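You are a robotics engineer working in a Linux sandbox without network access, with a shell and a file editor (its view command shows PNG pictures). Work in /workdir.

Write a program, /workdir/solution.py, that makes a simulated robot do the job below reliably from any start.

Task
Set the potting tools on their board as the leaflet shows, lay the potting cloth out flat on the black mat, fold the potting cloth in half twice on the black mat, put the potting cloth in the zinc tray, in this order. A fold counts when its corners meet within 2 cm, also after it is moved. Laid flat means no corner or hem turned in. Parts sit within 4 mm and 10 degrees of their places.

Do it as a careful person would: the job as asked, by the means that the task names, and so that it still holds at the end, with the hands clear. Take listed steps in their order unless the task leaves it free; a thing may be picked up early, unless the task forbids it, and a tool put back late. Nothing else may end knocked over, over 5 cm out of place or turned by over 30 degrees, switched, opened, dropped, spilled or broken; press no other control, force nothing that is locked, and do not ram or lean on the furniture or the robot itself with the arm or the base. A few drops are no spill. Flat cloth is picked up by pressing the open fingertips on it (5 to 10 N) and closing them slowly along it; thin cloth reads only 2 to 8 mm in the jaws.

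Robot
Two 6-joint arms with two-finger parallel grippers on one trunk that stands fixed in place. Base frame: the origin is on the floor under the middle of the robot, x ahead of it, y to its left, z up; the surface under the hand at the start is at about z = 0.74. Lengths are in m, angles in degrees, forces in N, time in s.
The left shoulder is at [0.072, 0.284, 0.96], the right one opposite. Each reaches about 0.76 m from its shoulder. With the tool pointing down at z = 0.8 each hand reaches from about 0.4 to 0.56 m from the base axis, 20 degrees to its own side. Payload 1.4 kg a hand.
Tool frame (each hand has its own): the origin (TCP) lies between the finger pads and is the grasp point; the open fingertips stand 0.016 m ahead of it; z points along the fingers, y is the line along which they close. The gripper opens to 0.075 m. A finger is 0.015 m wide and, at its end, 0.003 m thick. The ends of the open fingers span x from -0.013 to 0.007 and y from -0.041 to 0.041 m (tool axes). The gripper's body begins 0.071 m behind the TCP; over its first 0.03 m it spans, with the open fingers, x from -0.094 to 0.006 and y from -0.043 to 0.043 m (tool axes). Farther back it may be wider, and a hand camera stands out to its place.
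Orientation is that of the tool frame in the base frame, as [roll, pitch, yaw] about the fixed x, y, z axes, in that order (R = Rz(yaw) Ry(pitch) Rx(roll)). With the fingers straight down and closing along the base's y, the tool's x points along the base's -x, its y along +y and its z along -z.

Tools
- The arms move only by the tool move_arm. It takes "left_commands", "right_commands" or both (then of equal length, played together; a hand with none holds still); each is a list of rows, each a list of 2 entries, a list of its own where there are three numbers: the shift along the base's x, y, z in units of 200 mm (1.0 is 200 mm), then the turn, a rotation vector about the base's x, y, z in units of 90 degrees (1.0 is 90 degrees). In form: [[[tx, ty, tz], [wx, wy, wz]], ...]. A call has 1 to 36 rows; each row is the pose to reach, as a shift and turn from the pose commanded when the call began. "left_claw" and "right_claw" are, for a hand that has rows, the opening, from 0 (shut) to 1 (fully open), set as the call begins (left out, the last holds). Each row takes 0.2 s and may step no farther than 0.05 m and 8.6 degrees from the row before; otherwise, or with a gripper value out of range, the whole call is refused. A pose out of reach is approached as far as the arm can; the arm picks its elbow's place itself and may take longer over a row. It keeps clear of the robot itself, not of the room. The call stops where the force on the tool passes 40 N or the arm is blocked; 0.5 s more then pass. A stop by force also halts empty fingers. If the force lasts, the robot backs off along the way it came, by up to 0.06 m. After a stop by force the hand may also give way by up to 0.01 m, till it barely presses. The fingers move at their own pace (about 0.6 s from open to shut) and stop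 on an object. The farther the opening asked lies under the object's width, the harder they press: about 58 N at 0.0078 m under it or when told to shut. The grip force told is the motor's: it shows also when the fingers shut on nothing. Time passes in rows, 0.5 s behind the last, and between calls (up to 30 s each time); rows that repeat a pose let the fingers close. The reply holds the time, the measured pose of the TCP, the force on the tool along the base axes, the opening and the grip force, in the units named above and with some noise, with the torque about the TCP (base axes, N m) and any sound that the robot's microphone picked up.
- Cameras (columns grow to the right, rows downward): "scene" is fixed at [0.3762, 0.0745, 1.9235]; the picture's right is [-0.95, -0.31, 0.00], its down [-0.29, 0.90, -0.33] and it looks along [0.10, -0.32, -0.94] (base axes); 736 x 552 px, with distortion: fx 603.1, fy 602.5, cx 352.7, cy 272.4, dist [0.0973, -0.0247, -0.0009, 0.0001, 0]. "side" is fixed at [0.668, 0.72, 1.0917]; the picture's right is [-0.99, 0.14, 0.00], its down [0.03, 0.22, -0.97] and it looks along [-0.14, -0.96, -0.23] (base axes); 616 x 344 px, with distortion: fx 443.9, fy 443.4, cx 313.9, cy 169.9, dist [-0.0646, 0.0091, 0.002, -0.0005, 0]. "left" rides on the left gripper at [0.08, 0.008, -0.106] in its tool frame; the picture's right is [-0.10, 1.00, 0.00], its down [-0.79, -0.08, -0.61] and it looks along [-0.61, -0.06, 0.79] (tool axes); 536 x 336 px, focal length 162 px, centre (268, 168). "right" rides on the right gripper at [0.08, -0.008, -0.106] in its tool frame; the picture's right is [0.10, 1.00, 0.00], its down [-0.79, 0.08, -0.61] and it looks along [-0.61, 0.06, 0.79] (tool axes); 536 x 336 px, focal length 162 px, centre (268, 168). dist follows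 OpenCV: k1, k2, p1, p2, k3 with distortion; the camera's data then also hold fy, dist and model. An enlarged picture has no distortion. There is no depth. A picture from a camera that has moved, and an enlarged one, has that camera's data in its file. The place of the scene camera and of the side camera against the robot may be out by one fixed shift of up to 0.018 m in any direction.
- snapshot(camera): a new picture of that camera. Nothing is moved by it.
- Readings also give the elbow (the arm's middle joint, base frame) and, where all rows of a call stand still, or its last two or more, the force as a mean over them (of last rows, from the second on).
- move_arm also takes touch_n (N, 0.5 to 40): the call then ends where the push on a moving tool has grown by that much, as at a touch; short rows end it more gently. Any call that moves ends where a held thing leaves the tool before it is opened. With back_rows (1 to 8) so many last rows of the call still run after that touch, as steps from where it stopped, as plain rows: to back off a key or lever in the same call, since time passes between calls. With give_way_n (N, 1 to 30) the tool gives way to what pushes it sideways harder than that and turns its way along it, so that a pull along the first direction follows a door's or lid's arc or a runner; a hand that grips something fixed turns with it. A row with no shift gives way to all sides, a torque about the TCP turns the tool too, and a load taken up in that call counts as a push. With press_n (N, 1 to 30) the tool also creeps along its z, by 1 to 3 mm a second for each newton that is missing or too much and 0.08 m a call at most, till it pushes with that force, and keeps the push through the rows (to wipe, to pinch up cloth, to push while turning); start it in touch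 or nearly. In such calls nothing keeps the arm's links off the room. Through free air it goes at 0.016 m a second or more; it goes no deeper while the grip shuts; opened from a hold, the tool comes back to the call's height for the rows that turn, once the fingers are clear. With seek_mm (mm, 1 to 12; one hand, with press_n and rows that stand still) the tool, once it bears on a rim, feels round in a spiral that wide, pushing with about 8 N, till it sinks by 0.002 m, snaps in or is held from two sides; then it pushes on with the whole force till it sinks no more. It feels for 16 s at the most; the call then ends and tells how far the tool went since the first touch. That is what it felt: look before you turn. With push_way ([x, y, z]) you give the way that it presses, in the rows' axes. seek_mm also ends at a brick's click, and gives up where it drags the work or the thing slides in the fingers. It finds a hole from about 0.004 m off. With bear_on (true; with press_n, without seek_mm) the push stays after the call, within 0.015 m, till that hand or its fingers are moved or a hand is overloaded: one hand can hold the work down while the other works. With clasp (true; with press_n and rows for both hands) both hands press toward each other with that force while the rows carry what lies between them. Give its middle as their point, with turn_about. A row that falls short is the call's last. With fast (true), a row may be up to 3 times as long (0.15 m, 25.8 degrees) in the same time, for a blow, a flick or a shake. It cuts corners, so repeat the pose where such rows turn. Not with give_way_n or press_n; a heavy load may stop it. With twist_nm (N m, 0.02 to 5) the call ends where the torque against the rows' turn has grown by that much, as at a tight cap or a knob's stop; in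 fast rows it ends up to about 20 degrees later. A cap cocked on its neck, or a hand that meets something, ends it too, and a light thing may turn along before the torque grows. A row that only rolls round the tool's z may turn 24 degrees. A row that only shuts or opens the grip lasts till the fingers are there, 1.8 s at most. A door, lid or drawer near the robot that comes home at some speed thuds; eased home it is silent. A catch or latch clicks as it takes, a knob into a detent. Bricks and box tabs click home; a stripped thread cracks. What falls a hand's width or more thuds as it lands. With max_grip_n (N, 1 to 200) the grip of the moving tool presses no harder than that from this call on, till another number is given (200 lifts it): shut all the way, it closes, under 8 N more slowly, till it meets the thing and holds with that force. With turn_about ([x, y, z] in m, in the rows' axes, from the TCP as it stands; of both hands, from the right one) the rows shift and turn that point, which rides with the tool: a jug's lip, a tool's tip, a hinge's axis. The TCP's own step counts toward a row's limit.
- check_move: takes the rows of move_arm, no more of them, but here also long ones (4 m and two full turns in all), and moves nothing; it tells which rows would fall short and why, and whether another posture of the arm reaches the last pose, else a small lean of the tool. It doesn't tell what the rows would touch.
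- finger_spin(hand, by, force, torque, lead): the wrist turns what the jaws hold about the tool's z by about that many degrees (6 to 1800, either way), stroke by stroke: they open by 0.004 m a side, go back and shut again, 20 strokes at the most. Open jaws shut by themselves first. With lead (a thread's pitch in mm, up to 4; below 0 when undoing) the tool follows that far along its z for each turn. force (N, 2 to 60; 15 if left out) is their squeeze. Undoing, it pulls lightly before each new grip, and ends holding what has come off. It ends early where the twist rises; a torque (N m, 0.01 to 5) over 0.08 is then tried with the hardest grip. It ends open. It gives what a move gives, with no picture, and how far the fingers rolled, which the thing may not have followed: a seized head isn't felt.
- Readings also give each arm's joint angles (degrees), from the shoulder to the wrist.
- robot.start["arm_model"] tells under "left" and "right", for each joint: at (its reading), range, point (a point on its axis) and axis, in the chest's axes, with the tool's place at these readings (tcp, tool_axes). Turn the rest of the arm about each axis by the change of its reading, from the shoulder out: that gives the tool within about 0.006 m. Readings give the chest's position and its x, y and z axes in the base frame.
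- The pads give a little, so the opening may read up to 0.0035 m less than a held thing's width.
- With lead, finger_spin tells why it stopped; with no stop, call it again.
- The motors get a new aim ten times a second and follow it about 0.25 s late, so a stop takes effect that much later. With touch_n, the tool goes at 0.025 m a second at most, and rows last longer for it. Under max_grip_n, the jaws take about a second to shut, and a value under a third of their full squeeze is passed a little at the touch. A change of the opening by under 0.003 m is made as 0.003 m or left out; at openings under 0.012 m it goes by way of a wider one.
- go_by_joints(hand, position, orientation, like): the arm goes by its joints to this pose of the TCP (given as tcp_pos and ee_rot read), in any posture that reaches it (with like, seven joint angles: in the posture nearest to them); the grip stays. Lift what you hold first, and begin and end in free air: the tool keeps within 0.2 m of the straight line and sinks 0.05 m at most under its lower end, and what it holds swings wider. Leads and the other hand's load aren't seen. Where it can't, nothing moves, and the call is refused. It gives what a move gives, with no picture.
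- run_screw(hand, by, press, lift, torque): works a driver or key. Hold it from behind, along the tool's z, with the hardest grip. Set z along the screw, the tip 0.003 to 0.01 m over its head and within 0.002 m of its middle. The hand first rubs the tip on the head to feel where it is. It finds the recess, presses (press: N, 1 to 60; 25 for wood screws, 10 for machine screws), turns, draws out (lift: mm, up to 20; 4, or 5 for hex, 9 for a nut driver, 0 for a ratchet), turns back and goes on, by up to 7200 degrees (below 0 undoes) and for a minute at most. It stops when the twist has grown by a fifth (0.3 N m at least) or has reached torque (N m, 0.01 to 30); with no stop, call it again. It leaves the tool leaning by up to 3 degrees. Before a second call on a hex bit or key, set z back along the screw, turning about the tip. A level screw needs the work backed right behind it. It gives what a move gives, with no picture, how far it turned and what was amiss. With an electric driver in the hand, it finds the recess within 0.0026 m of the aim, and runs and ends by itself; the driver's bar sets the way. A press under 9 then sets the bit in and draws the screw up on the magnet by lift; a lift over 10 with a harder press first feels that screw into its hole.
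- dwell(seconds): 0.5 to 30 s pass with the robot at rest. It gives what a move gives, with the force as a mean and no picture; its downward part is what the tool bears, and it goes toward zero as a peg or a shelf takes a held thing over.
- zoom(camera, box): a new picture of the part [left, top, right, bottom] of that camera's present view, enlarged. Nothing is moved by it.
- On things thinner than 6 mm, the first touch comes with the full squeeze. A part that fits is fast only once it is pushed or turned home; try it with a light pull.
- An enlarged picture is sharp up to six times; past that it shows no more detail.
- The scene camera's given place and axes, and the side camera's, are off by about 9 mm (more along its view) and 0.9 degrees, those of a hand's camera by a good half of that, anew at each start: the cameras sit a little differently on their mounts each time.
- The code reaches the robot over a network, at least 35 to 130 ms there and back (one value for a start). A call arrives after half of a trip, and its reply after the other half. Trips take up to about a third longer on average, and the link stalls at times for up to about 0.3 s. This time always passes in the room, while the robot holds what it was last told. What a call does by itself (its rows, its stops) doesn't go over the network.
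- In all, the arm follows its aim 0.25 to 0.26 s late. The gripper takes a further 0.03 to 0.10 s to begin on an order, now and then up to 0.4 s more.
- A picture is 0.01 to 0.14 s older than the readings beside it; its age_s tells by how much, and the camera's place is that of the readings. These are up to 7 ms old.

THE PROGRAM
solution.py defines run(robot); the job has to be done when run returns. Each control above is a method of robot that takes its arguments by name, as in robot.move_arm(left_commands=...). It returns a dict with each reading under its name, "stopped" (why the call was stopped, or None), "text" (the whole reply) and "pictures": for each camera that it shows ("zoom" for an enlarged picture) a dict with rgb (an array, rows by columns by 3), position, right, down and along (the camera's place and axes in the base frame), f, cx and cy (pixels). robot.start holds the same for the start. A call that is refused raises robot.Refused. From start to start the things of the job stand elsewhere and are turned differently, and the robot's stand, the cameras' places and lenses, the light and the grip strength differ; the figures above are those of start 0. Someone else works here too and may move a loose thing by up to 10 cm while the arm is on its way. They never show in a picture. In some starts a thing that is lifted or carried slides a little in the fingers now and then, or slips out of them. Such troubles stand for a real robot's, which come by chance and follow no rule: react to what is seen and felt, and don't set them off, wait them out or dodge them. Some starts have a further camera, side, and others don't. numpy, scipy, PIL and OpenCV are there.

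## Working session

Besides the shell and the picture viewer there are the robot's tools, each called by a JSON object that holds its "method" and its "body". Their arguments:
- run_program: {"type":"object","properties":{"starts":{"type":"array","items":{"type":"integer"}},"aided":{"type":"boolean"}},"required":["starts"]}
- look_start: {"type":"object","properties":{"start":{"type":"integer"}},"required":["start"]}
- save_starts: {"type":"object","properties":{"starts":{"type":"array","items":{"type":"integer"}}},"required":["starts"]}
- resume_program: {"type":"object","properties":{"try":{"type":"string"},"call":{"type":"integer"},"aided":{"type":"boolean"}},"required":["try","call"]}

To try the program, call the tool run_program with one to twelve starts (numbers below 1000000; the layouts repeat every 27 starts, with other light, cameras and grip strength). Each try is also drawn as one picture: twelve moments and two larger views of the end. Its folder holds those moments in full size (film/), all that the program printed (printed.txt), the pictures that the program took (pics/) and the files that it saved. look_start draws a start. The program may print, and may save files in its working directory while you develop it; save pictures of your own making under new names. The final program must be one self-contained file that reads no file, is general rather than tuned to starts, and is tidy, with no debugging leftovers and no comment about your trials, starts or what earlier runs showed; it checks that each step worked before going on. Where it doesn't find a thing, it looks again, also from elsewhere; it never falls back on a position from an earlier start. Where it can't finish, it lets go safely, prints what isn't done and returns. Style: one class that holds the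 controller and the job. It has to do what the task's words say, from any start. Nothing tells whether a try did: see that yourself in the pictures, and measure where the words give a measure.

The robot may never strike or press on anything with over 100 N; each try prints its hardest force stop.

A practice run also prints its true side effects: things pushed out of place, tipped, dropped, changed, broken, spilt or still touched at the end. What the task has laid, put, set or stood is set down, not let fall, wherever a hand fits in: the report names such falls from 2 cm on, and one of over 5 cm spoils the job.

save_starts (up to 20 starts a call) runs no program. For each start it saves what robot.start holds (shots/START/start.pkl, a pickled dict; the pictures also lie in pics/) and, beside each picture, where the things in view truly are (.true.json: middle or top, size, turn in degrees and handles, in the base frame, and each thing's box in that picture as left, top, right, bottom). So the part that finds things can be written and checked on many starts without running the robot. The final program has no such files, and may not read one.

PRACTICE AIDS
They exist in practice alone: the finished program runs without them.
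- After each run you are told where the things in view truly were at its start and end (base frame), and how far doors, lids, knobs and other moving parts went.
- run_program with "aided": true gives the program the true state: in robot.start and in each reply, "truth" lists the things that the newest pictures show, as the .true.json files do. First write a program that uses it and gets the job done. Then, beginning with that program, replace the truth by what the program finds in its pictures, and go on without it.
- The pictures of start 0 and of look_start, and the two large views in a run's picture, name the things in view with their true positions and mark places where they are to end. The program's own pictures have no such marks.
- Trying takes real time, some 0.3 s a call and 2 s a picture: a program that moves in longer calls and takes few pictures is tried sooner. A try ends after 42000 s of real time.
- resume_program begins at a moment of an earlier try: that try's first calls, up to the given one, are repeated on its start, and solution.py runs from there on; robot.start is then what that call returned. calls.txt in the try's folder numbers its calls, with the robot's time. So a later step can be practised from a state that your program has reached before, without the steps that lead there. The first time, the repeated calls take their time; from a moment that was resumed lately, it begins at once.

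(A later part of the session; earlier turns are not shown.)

```bash
cd /workdir && wc -l src/*.py exp/*.py && cat mk.sh && cat src/a_geom.py src/c_body.py
```

```text
   205 src/a_geom.py
   256 src/b_vision.py
   107 src/c_body.py
    87 src/d_space.py
   125 src/e_cloth_vision.py
   250 src/f_items.py
   272 src/g_arms.py
   152 src/h_plan.py
   345 src/k_items.py
   306 src/p_cloth.py
   103 src/q_fold.py
    35 exp/base.py
     8 exp/c0.py
     9 exp/c1.py
    16 exp/c2.py
    14 exp/c3.py
    26 exp/c4.py
    19 exp/c5.py
    11 exp/c6.py
    17 exp/c7.py
    26 exp/cal2.py
    16 exp/calib.py
    63 exp/clib.py
    21 exp/d1.py
    16 exp/d2.py
    21 exp/d3.py
    51 exp/devhead.py
     9 exp/e1.py
    14 exp/e2.py
    22 exp/e3.py
    11 exp/e4.py
     7 exp/e5.py
    15 exp/fric.py
    15 exp/g2.py
    33 exp/geo.py
     9 exp/i1.py
    20 exp/i2.py
    19 exp/ilib.py
    22 exp/k1.py
  2773 total
#!/bin/bash
cd /workdir; cat src/[a-y]_*.py exp/devhead.py $(for n in "$@"; do echo exp/$n.py; done) > solution.py
"""Potting kit: set the tools on their board, spread the cloth, fold it twice, put it in the tray."""
import itertools
import math
from types import SimpleNamespace as NS

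import cv2
import numpy as np
from scipy import ndimage, optimize
from scipy.spatial import cKDTree
from scipy.spatial.transform import Rotation

HANDS = ("left", "right")
SIDE = {"left": 1.0, "right": -1.0}
OTHER = {"left": "right", "right": "left"}
UP = np.array([0.0, 0.0, 1.0])


# ---------------------------------------------------------------- geometry

def unit(v):
    v = np.asarray(v, float)
    return v / (np.linalg.norm(v) + 1e-12)


def norm(v):
    return float(np.linalg.norm(v))


def wrap(a):
    return (a + math.pi) % (2 * math.pi) - math.pi


def heading(v):
    return math.atan2(v[1], v[0])


def direction(a):
    return np.array([math.cos(a), math.sin(a)])


def turn(vector):
    return cv2.Rodrigues(np.asarray(vector, float).reshape(3, 1))[0]


def turn_of(R):
    return Rotation.from_matrix(R[:3, :3]).as_rotvec()


def pose(R=None, p=None):
    T = np.eye(4)
    if R is not None:
        T[:3, :3] = R
    if p is not None:
        T[:3, 3] = p
    return T


def flat_pose(x, y, z, yaw):
    return pose(turn([0, 0, yaw]), [x, y, z])


def inverse(T):
    return pose(T[:3, :3].T, -T[:3, :3].T @ T[:3, 3])


def apply(T, points):
    return np.asarray(points, float) @ T[:3, :3].T + T[:3, 3]


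def shifted(T, by):
    return pose(T[:3, :3], T[:3, 3] + np.asarray(by, float))


def blend(A, B, s):
    R = turn(s * turn_of(B[:3, :3] @ A[:3, :3].T)) @ A[:3, :3]
    return pose(R, A[:3, 3] + s * (B[:3, 3] - A[:3, 3]))


def pose_change(A, B):
    """The shift and the turn, along the outer axes, that lead from one pose to another."""
    return np.array([B[:3, 3] - A[:3, 3], turn_of(B[:3, :3] @ A[:3, :3].T)])


def lift_to(xy, z):
    xy = np.asarray(xy, float)[..., :2]
    return np.concatenate([xy, np.broadcast_to(z, xy.shape[:-1])[..., None]], -1)


def hand_axes(yaw, lean=0.0, toward=None):
    """Tool axes with the fingers down and the gripper's back facing yaw, then leaning their tips toward a heading."""
    R = turn([0, 0, yaw]) @ np.diag([-1.0, 1.0, -1.0])
    toward = yaw if toward is None else toward
    return turn(lean * np.array([math.sin(toward), -math.cos(toward), 0.0])) @ R


# ---------------------------------------------------------------- arm kinematics

SHOULDER = {h: np.array([0.06, 0.3 * SIDE[h], 0.96]) for h in HANDS}
UPPER_ARM, FOREARM, FOREARM_SET = 0.264, math.hypot(0.245, 0.06), math.atan2(0.06, 0.245)
WRIST_LINK, WRIST_IN_TOOL = 0.074, np.array([-0.044, 0.0, -0.1663])
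JOINT_LOW = np.radians([-148, -88, 2, -88, 2, -118])
JOINT_HIGH = np.radians([173, 118, 175, 88, 178, 118])


def solve_arm(hand, T):
    """Joint angles for tool poses (... x 4 x 4), and the slack to the nearest limit (radians; below 0 is out of reach)."""
    s = SIDE[hand]
    x, y, z = T[..., :3, 0], T[..., :3, 1], T[..., :3, 2]
    w = T[..., :3, 3] + T[..., :3, :3] @ WRIST_IN_TOOL - SHOULDER[hand]
    swing = np.arctan2(w[..., 1], w[..., 0])
    c, n = np.cos(swing), np.sin(swing)
    z_out, z_side = c * z[..., 0] + n * z[..., 1], c * z[..., 1] - n * z[..., 0]
    pitch = np.arctan2(z_out, z[..., 2]) % (2 * np.pi)
    q5 = np.arccos(np.clip(-s * z_side, -1, 1))
    pivot = np.stack([c * np.cos(pitch), n * np.cos(pitch), -np.sin(pitch)], -1)
    q6 = s * np.arctan2((y * pivot).sum(-1), (x * pivot).sum(-1))
    out = np.hypot(w[..., 0], w[..., 1]) - 0.02 - WRIST_LINK * np.sin(pitch)
    high = w[..., 2] - WRIST_LINK * np.cos(pitch)
    bend_cos = (out ** 2 + high ** 2 - UPPER_ARM ** 2 - FOREARM ** 2) / (2 * UPPER_ARM * FOREARM)
    bend = np.arccos(np.clip(bend_cos, -1, 1))
    q2 = np.arctan2(out, high) - np.arctan2(FOREARM * np.sin(bend), UPPER_ARM + FOREARM * np.cos(bend))
    q3 = bend + FOREARM_SET
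    q = np.stack([-s * swing, q2, q3, pitch - q2 - q3, q5, q6], -1)
    slack = np.minimum(q - JOINT_LOW, JOINT_HIGH - q).min(-1)
    return q, np.minimum(slack, np.where(bend_cos < 1, bend - 0.2, 0.8 - bend_cos))


def arm_joints(hand, q):
    """Shoulder, elbow, forearm end and wrist of an arm at these joint angles (... x 4 x 3)."""
    swing = -SIDE[hand] * q[..., 0]
    angles = np.stack([q[..., 1], q[..., 1] + q[..., 2] - FOREARM_SET, q[..., 1] + q[..., 2] + q[..., 3]], -1)
    lengths = np.array([UPPER_ARM, FOREARM, WRIST_LINK])
    start = np.zeros_like(angles[..., :1])
    out = 0.02 + np.concatenate([start, np.cumsum(lengths * np.sin(angles), -1)], -1)
    high = np.concatenate([start, np.cumsum(lengths * np.cos(angles), -1)], -1)
    return SHOULDER[hand] + np.stack([out * np.cos(swing)[..., None], out * np.sin(swing)[..., None], high], -1)


def tool_pose(hand, q):
    s = SIDE[hand]
    R = (turn([0, 0, -s * q[0]]) @ turn([0, q[1] + q[2] + q[3], 0]) @ turn([-s * q[4], 0, 0]) @ turn([0, q[5], 0])
         @ turn([s * math.pi / 2, 0, 0]))
    return pose(R, arm_joints(hand, np.asarray(q))[3] - R @ WRIST_IN_TOOL)


def read_pose(reading, hand):
    R = Rotation.from_euler("xyz", reading[hand + "_ee_rot"], degrees=True).as_matrix()
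    return pose(R, reading[hand + "_tcp_pos"])


# ---------------------------------------------------------------- cameras

def camera_of(picture):
    axes = np.array([picture["right"], picture["down"], picture["along"]], float).T
    u, _, vt = np.linalg.svd(axes)
    dist = picture.get("dist")
    return NS(T=pose(u @ vt, picture["position"]), rgb=picture.get("rgb"),
              f=np.array([picture["f"], picture.get("fy", picture["f"])], float),
              c=np.array([picture["cx"], picture["cy"]], float) - 0.5,
              dist=np.zeros(5) if dist is None else np.array(dist, float))


def moved_camera(cam, T):
    return NS(**{**vars(cam), "T": T})


def distortion(cam, n):
    k1, k2, p1, p2, k3 = cam.dist[:5]
    x, y = n[..., 0], n[..., 1]
    r2 = np.minimum(x * x + y * y, 1.5)
    k = 1 + r2 * (k1 + r2 * (k2 + r2 * k3))
    return np.stack([x * k + 2 * p1 * x * y + p2 * (r2 + 2 * x * x), y * k + p1 * (r2 + 2 * y * y) + 2 * p2 * x * y], -1)


def project(cam, points):
    v = (np.asarray(points, float) - cam.T[:3, 3]) @ cam.T[:3, :3]
    n = v[..., :2] / np.maximum(v[..., 2:], 1e-4)
    if cam.dist.any():
        n = distortion(cam, n)
    return n * cam.f + cam.c


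def rays(cam, pixels):
    seen = (np.asarray(pixels, float) - cam.c) / cam.f
    n = seen
    if cam.dist.any():
        for _ in range(8):
            n = n + seen - distortion(cam, n)
    return lift_to(n, 1.0) @ cam.T[:3, :3].T


def on_plane(cam, pixels, z):
    d = rays(cam, pixels)
    return cam.T[:3, 3] + d * ((z - cam.T[2, 3]) / d[..., 2])[..., None]


def sample(image, pixels):
    px = np.clip(pixels, -1e4, 1e4).astype(np.float32)
    return cv2.remap(image, px[..., 0], px[..., 1], cv2.INTER_LINEAR, borderMode=cv2.BORDER_CONSTANT)


def in_view(cam, pixels, margin=1):
    h, w = cam.rgb.shape[:2]
    return ((pixels[..., 0] >= margin) & (pixels[..., 0] <= w - 1 - margin)
            & (pixels[..., 1] >= margin) & (pixels[..., 1] <= h - 1 - margin))


# ---------------------------------------------------------------- the robot's own shape and errors

PLATFORM = (np.array([0.04, 0.0, 0.83]), np.array([0.12, 0.43, 0.032]))
PARKED = np.radians([-100, -5, 105, 70, 90, 0])
ROW_UNITS, ROW_LIMITS = np.array([0.2, math.pi / 2]), np.array([0.0495, 0.148])
FULL_GAP, TIP = 0.075, 0.016
FINGERTIP = np.array([0.0, 0.0, TIP])
# Sections of a finger: height along the tool's z, x of its back edge, and thickness.
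FINGER = ((0.016, -0.005, 0.003), (0.008, -0.012, 0.005), (0.0, -0.018, 0.008), (-0.009, -0.028, 0.011),
          (-0.019, -0.042, 0.015), (-0.03, -0.066, 0.018), (-0.047, -0.096, 0.024))


def nominal_mount(hand):
    s = SIDE[hand]
    along, right = unit([-0.6085, -0.0595 * s, 0.7913]), unit([-0.0973 * s, 0.9953, 0.0])
    return pose(np.array([right, np.cross(along, right), along]).T, [0.0792, 0.008 * s - 0.0007, -0.106])


MOUNT = {h: nominal_mount(h) for h in HANDS}
HAND_LENS = {"f": np.array([162.0, 162.0]), "c": np.array([267.5, 167.5]), "dist": np.zeros(5)}
# Spreads of an arm's errors: joint zeros, backlash, sag of joints 2 to 5, its foot, and its camera's turn and shift.
ERROR_SPREAD = np.concatenate([np.radians([2.0] * 6), np.radians([0.1, 0.1, 0.1, 0.25, 0.25, 0.4]),
                               np.radians([2.0, 2.0, 5.0, 4.0]), [0.012, 0.012, 0.008], np.radians([0.6] * 3), [0.004] * 3])
FRICTION_BAND = np.radians([0.35, 1.3, 0.85, 0.55, 0.62, 0.58])


def joint_errors(errors, q, sense):
    """True less read joint angles; sense is the way each joint last moved."""
    pitch = q[..., 1] + q[..., 2] + q[..., 3]
    hand = 0.14 * np.sin(pitch)
    fore = hand + FOREARM * np.sin(q[..., 1] + q[..., 2] - FOREARM_SET)
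    zero = np.zeros_like(hand)
    levers = np.stack([zero, fore + UPPER_ARM * np.sin(q[..., 1]) - 0.35, fore - 0.25, hand, 0.07 * np.cos(q[..., 4]), zero], -1)
    return errors[:6] + errors[6:12] * sense + np.r_[0, errors[12:16], 0] * levers


def true_pose(hand, errors, q, sense):
    return shifted(tool_pose(hand, q + joint_errors(errors, q, sense)), errors[16:19])


def true_mount(hand, errors):
    return nudged(MOUNT[hand], errors[19:25])


# The corners of the open fingertips that a hand's camera sees farthest out.
TIP_CORNERS = np.array([[0.0062, s * (FULL_GAP / 2 + 0.0015), TIP - 0.0006] for s in (-1, 1)])


def fingertip_pixels(hand, pictures):
    """Where the open fingertips show in a hand's camera: they alone stay dark in all of its pictures."""
    brightest, found = np.max([p.rgb for p in pictures], 0).mean(2).astype(np.float32), []
    for x, y in project(NS(T=MOUNT[hand], **HAND_LENS), TIP_CORNERS).astype(int) - 20:
        patch = cv2.resize(brightest[y:y + 48, x:x + 40], None, fx=5, fy=5, interpolation=cv2.INTER_CUBIC)
        dark = np.percentile(patch[-60:], 15)
        labels = ndimage.label(ndimage.binary_opening(patch < dark + 22, iterations=3))[0]
        core = labels == 1 + np.bincount(labels[-5], minlength=2)[1:].argmax()
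        light = np.maximum(ndimage.grey_dilation(ndimage.grey_opening(patch, 15), 17), dark + 44)
        rows, columns = np.nonzero(ndimage.binary_dilation(core, iterations=5) & (patch < (dark + light) / 2))
        top = (columns[rows < rows.min() + 5].mean(), rows.min()) if len(rows) else (0, 0)
        found.append(np.add(top, 0.5) / 5 - 0.5 + [x, y])
    return np.array(found)


def friction_load(q):
    """The shoulder's friction grows with the arm's reach; factors on FRICTION_BAND."""
    reach = UPPER_ARM * math.sin(q[1]) + 0.5 * FOREARM * math.sin(q[1] + q[2] - FOREARM_SET)
    return np.array([1, 0.3 + 2.5 * abs(reach), 1, 1, 1, 1])


def box_corners(middle, half):
    return np.asarray(middle) + np.array(list(itertools.product((-1, 1), repeat=3))) * half


def paint_hull(mask, cam, points):
    """Paints the convex hull of the points that lie in front of the camera."""
    points = points[(points - cam.T[:3, 3]) @ cam.T[:3, 2] > 0.008]
    if len(points) > 2:
        pixels = np.clip(project(cam, points), -4000, 4000)
        cv2.fillConvexPoly(mask, cv2.convexHull(np.round(pixels).astype(np.int32)), 1)


def hand_blocks(gap):
    """Convex pieces that hold a gripper with this opening, as corner points in its tool frame."""
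    fingers = [np.array([[x, s * (gap / 2 + y), z] for z, xs, thick in ((TIP, (-0.013, 0.007), 0.003), (-0.075, (-0.1, 0.007), 0.03))
                         for x in xs for y in (0, thick)]) for s in (1, -1)]
    return fingers + [box_corners([-0.044, 0, -0.087], [0.052, 0.06, 0.018]), box_corners([-0.044, 0, -0.14], [0.04, 0.04, 0.04])]


def cover(cam, mask):
    """Blanks every colour where the mask is set."""
    cam.covered = mask > 0
    cam.tones[cam.covered] = (5.0, 5.0, 0.0)
    cam.maps = {}
    return cam


STIFFNESS = np.array([80.0, 80.0, 80.0, 20.0, 10.0, 10.0])


def give(hand, q):
    """How far the motors' aims, and the commanded fingertips, must lead for each newton that those push straight down."""
    tips = np.array([apply(tool_pose(hand, q + d), FINGERTIP) for d in np.vstack([np.zeros(6), 1e-4 * np.eye(6)])])
    J = (tips[1:] - tips[0]) / 1e-4
    lead = -J @ UP / STIFFNESS
    return lead, J.T @ lead
```

```bash
cd /workdir && cat src/f_items.py src/d_space.py
```

```text
# ---------------------------------------------------------------- the potting tools

def lathed(profile, sides=32):
    """Corner points of a body turned about z; the profile lists heights and radii in mm."""
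    angles = (np.arange(sides) + 0.5) * 2 * math.pi / sides
    return np.array([[r * math.cos(a), r * math.sin(a), z] for z, r in profile for a in angles]) / 1000


def lying(points):
    return points[:, [2, 0, 1]]


def flat_head(outline, thick):
    """Corner points of a tool's head from half of its outline, in mm."""
    return np.array([[x, s * y, z * thick / 2] for x, y in outline for s in (1, -1) for z in (1, -1)]) / 1000


def spout_turned(cam, T):
    """A bottle's pose turned to where its spout shows as a dark line; as it is if none does."""
    turns = np.array([slid(T, [0, 0, a]) for a in np.radians(np.arange(0, 360, 4))])
    middle = project(cam, placed(turns, np.linspace(SPOUT[:6].mean(0), SPOUT[6:].mean(0), 8)[2:] - BOTTLE_GRIP * UP))
    across = np.diff(middle[:, [0, -1]], axis=1)[..., ::-1] * [1, -1]
    across *= 0.0042 * cam.f[0] / norm(apply(T, SPOUT[0] - BOTTLE_GRIP * UP) - cam.T[:3, 3]) / (np.linalg.norm(across, axis=2, keepdims=True) + 1e-9)
    line, *sides = (np.log(sample(cam.image, middle + s * across).mean(2) + 8) for s in (0, 1, -1))
    scores = ndimage.gaussian_filter1d(np.clip(np.minimum(*sides) - line, 0, 0.8).mean(1), 1.2, mode="wrap")
    return turns[scores.argmax()] if scores.max() > 0.2 else T


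def head_turned(cam, T):
    """A tool's pose turned end for end if its shaft shows at the other end of the handle."""
    def streaks(P):
        strip = apply(P, box_grid((0.051, 0), (0.008, 0.012), 0.001)).reshape(17, -1, 3)
        return np.abs(np.diff(np.log(sample(cam.image, project(cam, strip)).mean((0, 2)) + 8))).sum()

    return max(T, slid(T, [0, 0, math.pi]), key=streaks)


def kit_item(name, seat, parts, **traits):
    """A thing made of convex (colour, points) parts; the first is the one by which it is found."""
    item = NS(name=name, seat=pose(p=seat), parts=[NS(colour=c, points=p) for c, p in parts], solids=[], **traits)
    points = []
    for part in item.parts:
        low, high = part.points.min(0), part.points.max(0)
        half = (high - low) / 2
        radius = half[:2].min() * item.upright
        item.solids.append(solid(pose(p=low + half), half - [radius, radius, 0], radius))
        lattice = np.array(list(itertools.product(*(np.linspace(a, b, math.ceil((b - a) / 0.02) + 1) for a, b in zip(low, high)))))
        points.append(lattice - np.maximum(distance_to(item.solids[-1], lattice), 0)[:, None]
                      * np.array([unit((p - low - half) * [1, 1, 0]) for p in lattice]))
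    item.bulk = np.concatenate(points)
    return item


def upright(name, well, parts, grip_height, width, force, pointed=lambda cam, T: T):
    """A round thing; its frame lies on its axis, at the height where it is gripped."""
    grasps = [pose(R, 0.003 * R[:, 0]) for yaw in np.radians(np.arange(0, 360, 15))
              for R in (hand_axes(yaw, lean) for lean in np.radians([-26, -14, 0, 12, 24, 33, 42, 52]))]
    parts = [(colour, points - grip_height * UP) for colour, points in parts]
    return kit_item(name, [*well, grip_height - WELL_DEPTH], parts, upright=True, rest=grip_height, width=width, force=force,
                    opening=width + 0.014, sway=0.17, grasps=np.array(grasps), tilts=np.eye(4)[None], pointed=pointed)


def hand_tool(name, tag, head, head_colour="grey+black"):
    """A tool with an eight-sided handle; its frame lies in the middle of that, with x toward its head."""
    grasps = [pose(R, [0.008, 0, -0.005 + abs(R[2, 0]) * 0.006] - R @ FINGERTIP) for yaw in (0, math.pi)
              for R in (hand_axes(yaw, lean) for lean in np.radians(np.arange(-24, 41, 8)))]
    parts = [("pale" if tag == "white" else tag, lying(lathed([(-39, 7), (-36, 9.74), (36, 9.74), (39, 7)], 8)))]
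    parts += [(head_colour, head[0])] + [(None, points) for points in head[1:]]
    tilts = [pose(turn([a, 0, 0]), 0.011 * abs(a) * UP) for a in np.radians([0, -7, 7, -13, 13, -18, 18])]
    return kit_item(name, [SLOT_X, TAGS[tag] + 0.001, 0.009 - SLOT_DEPTH], parts, upright=False, rest=0.009, width=0.018, force=25,
                    opening=0.029, sway=0.42, grasps=np.array(grasps), tilts=np.array(tilts), pointed=head_turned)


def shaft(end):
    return lying(lathed([(41, 1.9), (end, 1.9)], 8))


WELL_DEPTH, SLOT_DEPTH, SLOT_X, BOTTLE_GRIP = 0.012, 0.006, -0.040, 0.061
SPOUT = np.vstack([lying(lathed([(1, 2)], 6)) + [0, 0, 0.1145], lying(lathed([(19, 1.8)], 6)) + [0, 0, 0.1235]])
# In the order of the leaflet's steps.
KIT = [
    upright("air blower", (0.041, 0.136), [
        ("orange", lathed([(13, 17), (18, 20.3), (23, 22.5), (30, 24.2), (39, 24.6), (48, 24.0), (55, 21.5), (73, 7.3)])),
        ("black", lathed([(0, 17.5), (13, 17.5)])), ("black", lathed([(73, 7.3), (82, 3)], 12)),
        ("black", lathed([(82, 3), (111, 1.7)], 8))], 0.046, 0.049, 10),
    upright("squeeze bottle", (-0.043, 0.136), [
        ("grey", lathed([(0, 19.5), (2.5, 21), (64, 21), (80, 11)])), ("black", lathed([(80, 11), (91, 11), (97, 3)], 16)),
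        ("black", lathed([(97, 2), (112, 2)], 6)), ("black", SPOUT)], BOTTLE_GRIP, 0.042, 10, spout_turned),
    upright("twine spool", (0.041, 0.066), [
        ("tan", lathed([(45, 19), (50, 19)])), ("tan", lathed([(5, 17.7), (45, 17.7)])), ("tan", lathed([(0, 19), (5, 19)]))],
        0.036, 0.036, 16),
    upright("powder tub", (-0.043, 0.066), [
        ("green", lathed([(36.3, 25), (46, 25), (47, 24)])), ("green+grey", lathed([(0, 23), (2, 23.8), (36.3, 24.2)]))],
        0.036, 0.05, 14),
    hand_tool("white fork", "white", [shaft(72), flat_head([(72, 7), (107, 7)], 2)]),
    hand_tool("purple dibber", "purple", [shaft(90), shaft(103)]),
    hand_tool("blue brush", "blue", [flat_head([(62, 8), (99, 11), (102, 0)], 5), flat_head([(39, 8), (62, 8)], 6)], "wood+tan"),
    hand_tool("yellow rake", "yellow", [shaft(74), flat_head([(74, 13), (104, 13)], 18) + [0, 0, 0.003]]),
    hand_tool("red spade", "red", [shaft(59), flat_head([(60, 11), (106, 11)], 3)]),
]


def convex_outline(cam, T, part):
    """The part's corner points that make its outline in this camera, in order, and their pixels."""
    pixels = project(cam, apply(T, part.points)).astype(np.float32)
    hull = cv2.convexHull(pixels, returnPoints=False)[:, 0]
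    return part.points[hull], pixels[hull]


def silhouette(cam, T, item, step=0.0025):
    """The stretches of an item's coloured parts' outlines that its other parts leave in view."""
    eye = apply(inverse(T), cam.T[:3, 3])
    outlines = [convex_outline(cam, T, part) for part in item.parts]
    edges = []
    for part, (corners, _) in zip(item.parts, outlines):
        if part.colour is None:
            continue
        sides = np.roll(corners, -1, 0) - corners
        lengths = np.linalg.norm(np.cross(sides, unit(corners[0] - eye)), axis=1) + 1e-9
        at = np.arange(step / 2, lengths.sum(), step)
        k = np.searchsorted(lengths.cumsum(), at)
        points = corners[k] + sides[k] * (1 - (lengths.cumsum()[k] - at) / lengths[k])[:, None]
        tangents, normals = sides[k] / np.linalg.norm(sides[k], axis=1)[:, None], np.cross(sides[k], points - eye)
        normals /= (np.linalg.norm(normals, axis=1) * np.sign(((points - part.points.mean(0)) * normals).sum(1)))[:, None]
        beside, shown = project(cam, apply(T, points + 0.0008 * normals)), np.ones(len(points), bool)
        for other, (_, hull) in zip(item.parts, outlines):
            in_front = norm(other.points.mean(0) - eye) < norm(part.points.mean(0) - eye)
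            if other is not part and (in_front or (other.colour or "-")[:5] == part.colour[:5]):
                shown &= [cv2.pointPolygonTest(hull, tuple(u), False) < 0 for u in beside.tolist()]
        edges.append(edge(points[shown], normals[shown], part.colour, tangents=tangents[shown]))
    return [e for e in edges if len(e.points)]


def outline_scores(cam, edges, poses, depth):
    """How well an outline shows at each of the poses, judged at this depth on either side of it."""
    total, weight = np.zeros(len(poses)), 1e-9
    for e in edges:
        image, rarity = likeness(cam, e.inside), np.exp(4 * (e.normals @ e.normals.T - 1)).sum(1) ** -0.8
        rarity *= math.sqrt(len(rarity)) / rarity.sum() * (1 if e is edges[0] else 0.6)
        weight += rarity.sum()
        for i in range(0, len(poses), 8000):
            inner, outer = (project(cam, placed(poses[i:i + 8000], e.points + s * depth * e.normals)) for s in (-1, 1))
            total[i:i + 8000] += stands_out(*(sample(m, side) for m in (image, cam.image) for side in (inner, outer))) @ rarity
    return total / weight


def poses_round(T, axes, ranges, steps):
    """A lattice of poses round one: turns about its origin, then shifts, along the axes."""
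    counts = [round(r / s) if s else 0 for r, s in zip(ranges, steps)]
    v = np.array(list(itertools.product(*(range(-n, n + 1) for n in counts)))) * steps
    poses = np.tile(T, (len(v), 1, 1))
    poses[:, :3, :3] = Rotation.from_rotvec(v[:, :3] @ axes.T).as_matrix() @ T[:3, :3]
    poses[:, :3, 3] += v[:, 3:] @ axes.T
    return poses


def match_item(cam, item, poses, steps, axes=np.eye(3), doubt=lambda poses: 0.0):
    """The pose where an item's outline shows best, less the doubt about it, sought in a lattice with these steps and refined."""
    steps, scores, best = np.array(steps), np.zeros(len(poses)), []
    kinds = np.unique(poses[:, :3, :3].round(1).reshape(-1, 9), axis=0, return_inverse=True)[1].ravel()
    for kind in range(kinds.max() + 1):
        alike = poses[kinds == kind]
        scores[kinds == kind] = outline_scores(cam, silhouette(cam, alike[len(alike) // 2], item, 0.007), alike, 0.6 * steps[3])
    scores -= doubt(poses)
    while len(best) < 8 and scores.max() > -9:
        best.append(poses[scores.argmax()])
        scores[np.linalg.norm(poses[:, :3, 3] - best[-1][:3, 3], axis=1) < steps[3] * (0.5 + 0.5 * len(best))] = -9
    for steps in (steps / 2, steps / 4):
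        trials = np.array([poses_round(T, axes, steps, steps) for T in best])
        scores = np.array([outline_scores(cam, silhouette(cam, T, item, 0.004), t, max(0.001, 0.7 * steps[3])) - doubt(t)
                           for T, t in zip(best, trials)])
        best = trials[np.arange(len(best)), scores.argmax(1)]
    return best[scores.max(1).argmax()]


def fit_item(cam, item, T, spread, axes=np.eye(3), start=None):
    """Fits an item's pose to a picture; the spread is of its turn and shift from T along the axes. Quality runs from 0 to 1."""
    def moved(v):
        return nudged(T, np.r_[axes @ v[:3], axes @ v[3:]])

    def views(v):
        return [(cam, moved(v), lambda: silhouette(cam, moved(v), item), None)]

    scale = 0.001 * cam.f[0] / apply(inverse(cam.T), T[:3, 3])[2]
    start = None if start is None else (pose_change(T, start)[::-1] @ axes).ravel()
    fit = fit_outlines(views, spread, [math.ceil(r * scale) for r in (1.6, 1, 0.6)], start, max(0.8, 0.4 * scale))
    fit.pose = moved(fit.v)
    fit.quality = (fit.share + outline_scores(cam, silhouette(cam, fit.pose, item), fit.pose[None], 0.0015)[0]) / 2
    return fit


def spot_item(cam, item, T, spread, axes=np.eye(3)):
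    """Seeks and fits an item round a pose; the spread is of its turn and shift along the axes."""
    def doubt(poses):
        turns = Rotation.from_matrix(poses[:, :3, :3] @ T[:3, :3].T).as_rotvec()
        return 0.02 * ((np.hstack([turns @ axes, (poses[:, :3, 3] - T[:3, 3]) @ axes]) / spread) ** 2).sum(1)

    spread, steps = np.array(spread), np.repeat([0.09, 0.003], 3)
    steps[spread < 0.4 * steps] = 0
    found = match_item(cam, item, poses_round(T, axes, 2.7 * spread, steps), steps, axes, doubt)
    return max((fit_item(cam, item, T, spread, axes, start) for start in (found, T)), key=lambda f: f.quality - doubt(f.pose[None])[0])


def squashed(item, closing, gap):
    """An item as it looks when jaws that close along this axis of its own have pressed it to their gap."""
    main, by = item.parts[0], min(0.0, (gap + 0.001) / item.width - 1)
    main = NS(colour=main.colour, points=main.points + by * np.outer(main.points @ closing, closing))
    return NS(**{**vars(item), "parts": [main] + item.parts[1:]})


def seek_item(cam, item, places, known=np.eye(4)):
    """Seeks an item over the places (n x 3) that may carry it; gives its fit, or None. A round one keeps its known heading."""
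    colour = item.parts[0].colour
    if colour == "pale":
        size = 2 * round(0.014 * cam.f[0] / norm(places.mean(0) - cam.T[:3, 3])) + 1
        light = cv2.blur(cam.image[..., 1], (size // 6 * 2 + 1,) * 2)
        ground = cv2.morphologyEx(light, cv2.MORPH_OPEN, cv2.getStructuringElement(cv2.MORPH_ELLIPSE, (size, size)))
        cam = NS(**{**vars(cam), "maps": {colour: likeness(cam, colour) * np.clip((cam.image[..., 1] / (ground + 1) - 1.04) / 0.1, 0, 1)}})
    places = places + item.rest * UP
    places = places[sample(likeness(cam, colour), project(cam, places + item.parts[0].points.mean(0))[None])[0] > 0.4]
    if not len(places):
        return None
    steps, spread = [0, 0, 0.14 * (not item.upright), 0.004, 0.004, 0], np.array([1e-4, 1e-4, 1e-4 if item.upright else 0.05, 0.003, 0.003, 1e-4])
    T = match_item(cam, item, level_poses(places, [heading(known[:, 0])] if item.upright else np.radians(np.arange(0, 180, 7.5))), steps)
    return fit_item(cam, item, item.pointed(cam, fit_item(cam, item, T, spread).pose), spread)


STAND_OFF, LIFT_Z = pose(p=[0, 0, -0.07]), TABLE_Z + 0.04
# How far out and up a carried item may leave its direct, low way.
DETOURS = np.array(sorted(itertools.product(np.arange(-7, 6) * 0.035, np.arange(6) * 0.027), key=norm))


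def balls_at(points, radius):
    return np.column_stack([points, np.full(len(points), radius)])


def cheapest_route(costs, detours):
    """Which detour to take at each step, from none to none, by their costs (steps x detours); and the total."""
    change = np.linalg.norm(detours[:, None] - detours, axis=2)
    change = 3 * change + 100 * (change > 0.066)
    totals, backs = costs[0] + 100 * (np.arange(len(detours)) > 0), []
    for row in costs[1:]:
        backs.append((totals + change).argmin(1))
        totals = (totals + change).min(1) + row
    route = [0]
    for back in backs[::-1]:
        route.insert(0, back[route[0]])
    return route, float(totals[0])


# ---------------------------------------------------------------- free space

def solid(T, half, radius=0.0):
    """A box with this pose and half size, grown sideways by a radius; with no width it is a cylinder."""
    return NS(T=T, half=np.asarray(half, float), radius=radius)


def distance_to(s, points):
    d = np.abs((points - s.T[:3, 3]) @ s.T[:3, :3]) - s.half
    x, y, z = d[..., 0], d[..., 1], d[..., 2]
    side = np.hypot(np.maximum(x, 0), np.maximum(y, 0)) + np.minimum(np.maximum(x, y), 0) - s.radius
    return np.hypot(np.maximum(side, 0), np.maximum(z, 0)) + np.minimum(np.maximum(side, z), 0)


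def hand_balls(gap):
    """Balls (x, y, z, radius) that fill out a gripper with this opening, its wrist and its camera, in the tool frame."""
    balls = []
    for s, (z, back, thick) in itertools.product((1, -1), FINGER):
        r = thick / 2
        xs = np.linspace(back + r, 0.007 - r, math.ceil((0.007 - back) / max(0.012, thick)) + 1)
        balls += [(x, s * (gap / 2 + r), z - r * (z > 0.01), r) for x in xs]
    balls += [(x, y, -0.073, 0.014) for x in np.linspace(-0.083, -0.005, 4) for y in np.linspace(-0.033, 0.033, 4)]
    balls += [(-0.044, 0, z, 0.033) for z in (-0.1, -0.13)] + [(-0.088, 0, -0.1, 0.02), (*WRIST_IN_TOOL, 0.052)]
    return np.array(balls + [(x, 0, -0.12, 0.013) for x in (0.0, 0.025, 0.05, 0.07)] + [(0.093, 0, -0.117, 0.024)])


def arm_balls(hand, q):
    """Centres (... x n x 3) and radii of balls along the upper arm, the forearm and the wrist link."""
    joints = arm_joints(hand, q)
    centres = [joints[..., i, :] * (1 - s) + joints[..., i + 1, :] * s
               for i, s in ((0, 0.4), (0, 0.7), (1, 0), (1, 0.2), (1, 0.4), (1, 0.6), (1, 0.8), (2, 0), (2, 0.5))]
    return np.stack(centres, -2), np.array([0.04, 0.04, 0.055, 0.055, 0.05, 0.045, 0.045, 0.045, 0.045])


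def placed(T, points):
    """The points under each of the poses (m x n x 3)."""
    return points @ np.swapaxes(T[..., :3, :3], -1, -2) + T[..., None, :3, 3]


def least_distance(solids, centres, radii):
    """For each of m sets of balls, the least distance to any of the solids, up to 5 cm."""
    least = np.full(len(centres), 0.05)
    middle = centres.mean(1)
    size = np.linalg.norm(centres - middle[:, None], axis=2).max(1) + radii.max()
    for s in solids:
        near = distance_to(s, middle) - size < least
        if near.any():
            least[near] = np.minimum(least[near], (distance_to(s, centres[near]) - radii).min(1))
    return least


# Tool axes for an arm that points along x: every roll, with leans outward and to either side.
STANCES = np.array([turn([side, 0, 0]) @ hand_axes(yaw, lean, 0.0) for yaw in np.radians(np.arange(-112, 113, 14))
                    for lean in np.radians(np.arange(-24, 101, 8)) for side in np.radians([-22, 0, 22])])
NEAR_TURNS = np.array([turn([side, 0, 0]) @ turn([0, lean, 0]) for lean in np.radians(np.arange(-48, 49, 6))
                       for side in np.radians([-12, 0, 12])])


def tip_poses(R, points):
    """Tool poses with these axes that put the fingertips at the points."""
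    T = np.tile(np.eye(4), (len(R), 1, 1))
    T[:, :3, :3], T[:, :3, 3] = R, points - R @ FINGERTIP
    return T


def waypoints(corners, spacing):
    """The polylines of one or two hands (hands x corners x 3) cut up in step, and each cut's place among the corners."""
    corners = np.asarray(corners, float)
    parts, places = [], []
    for i in range(corners.shape[1] - 1):
        count = math.ceil(np.linalg.norm(corners[:, i + 1] - corners[:, i], axis=1).max() / spacing + 1e-6)
        s = (np.arange(count) + 1) / count
        parts.append(corners[:, i, None] * (1 - s[:, None]) + corners[:, i + 1, None] * s[:, None])
        places.append(i + s)
    return np.concatenate(parts, 1), np.concatenate(places)


def arms_crossing(places):
    """A rough cost for hands at these places (n x 2 for each) that stand in the way of each other's arm."""
    cost = 0.0
    for h in HANDS:
        arm, other = places[h] - SHOULDER[h][:2], places[OTHER[h]] - SHOULDER[h][:2]
        aside = SIDE[h] * (arm[:, 1] * other[:, 0] - arm[:, 0] * other[:, 1]) / np.linalg.norm(arm, axis=1)
        cost = cost + 25 * np.maximum(0.15 - aside, 0) * ((arm * (other - arm)).sum(1) < 0)
    return cost
```

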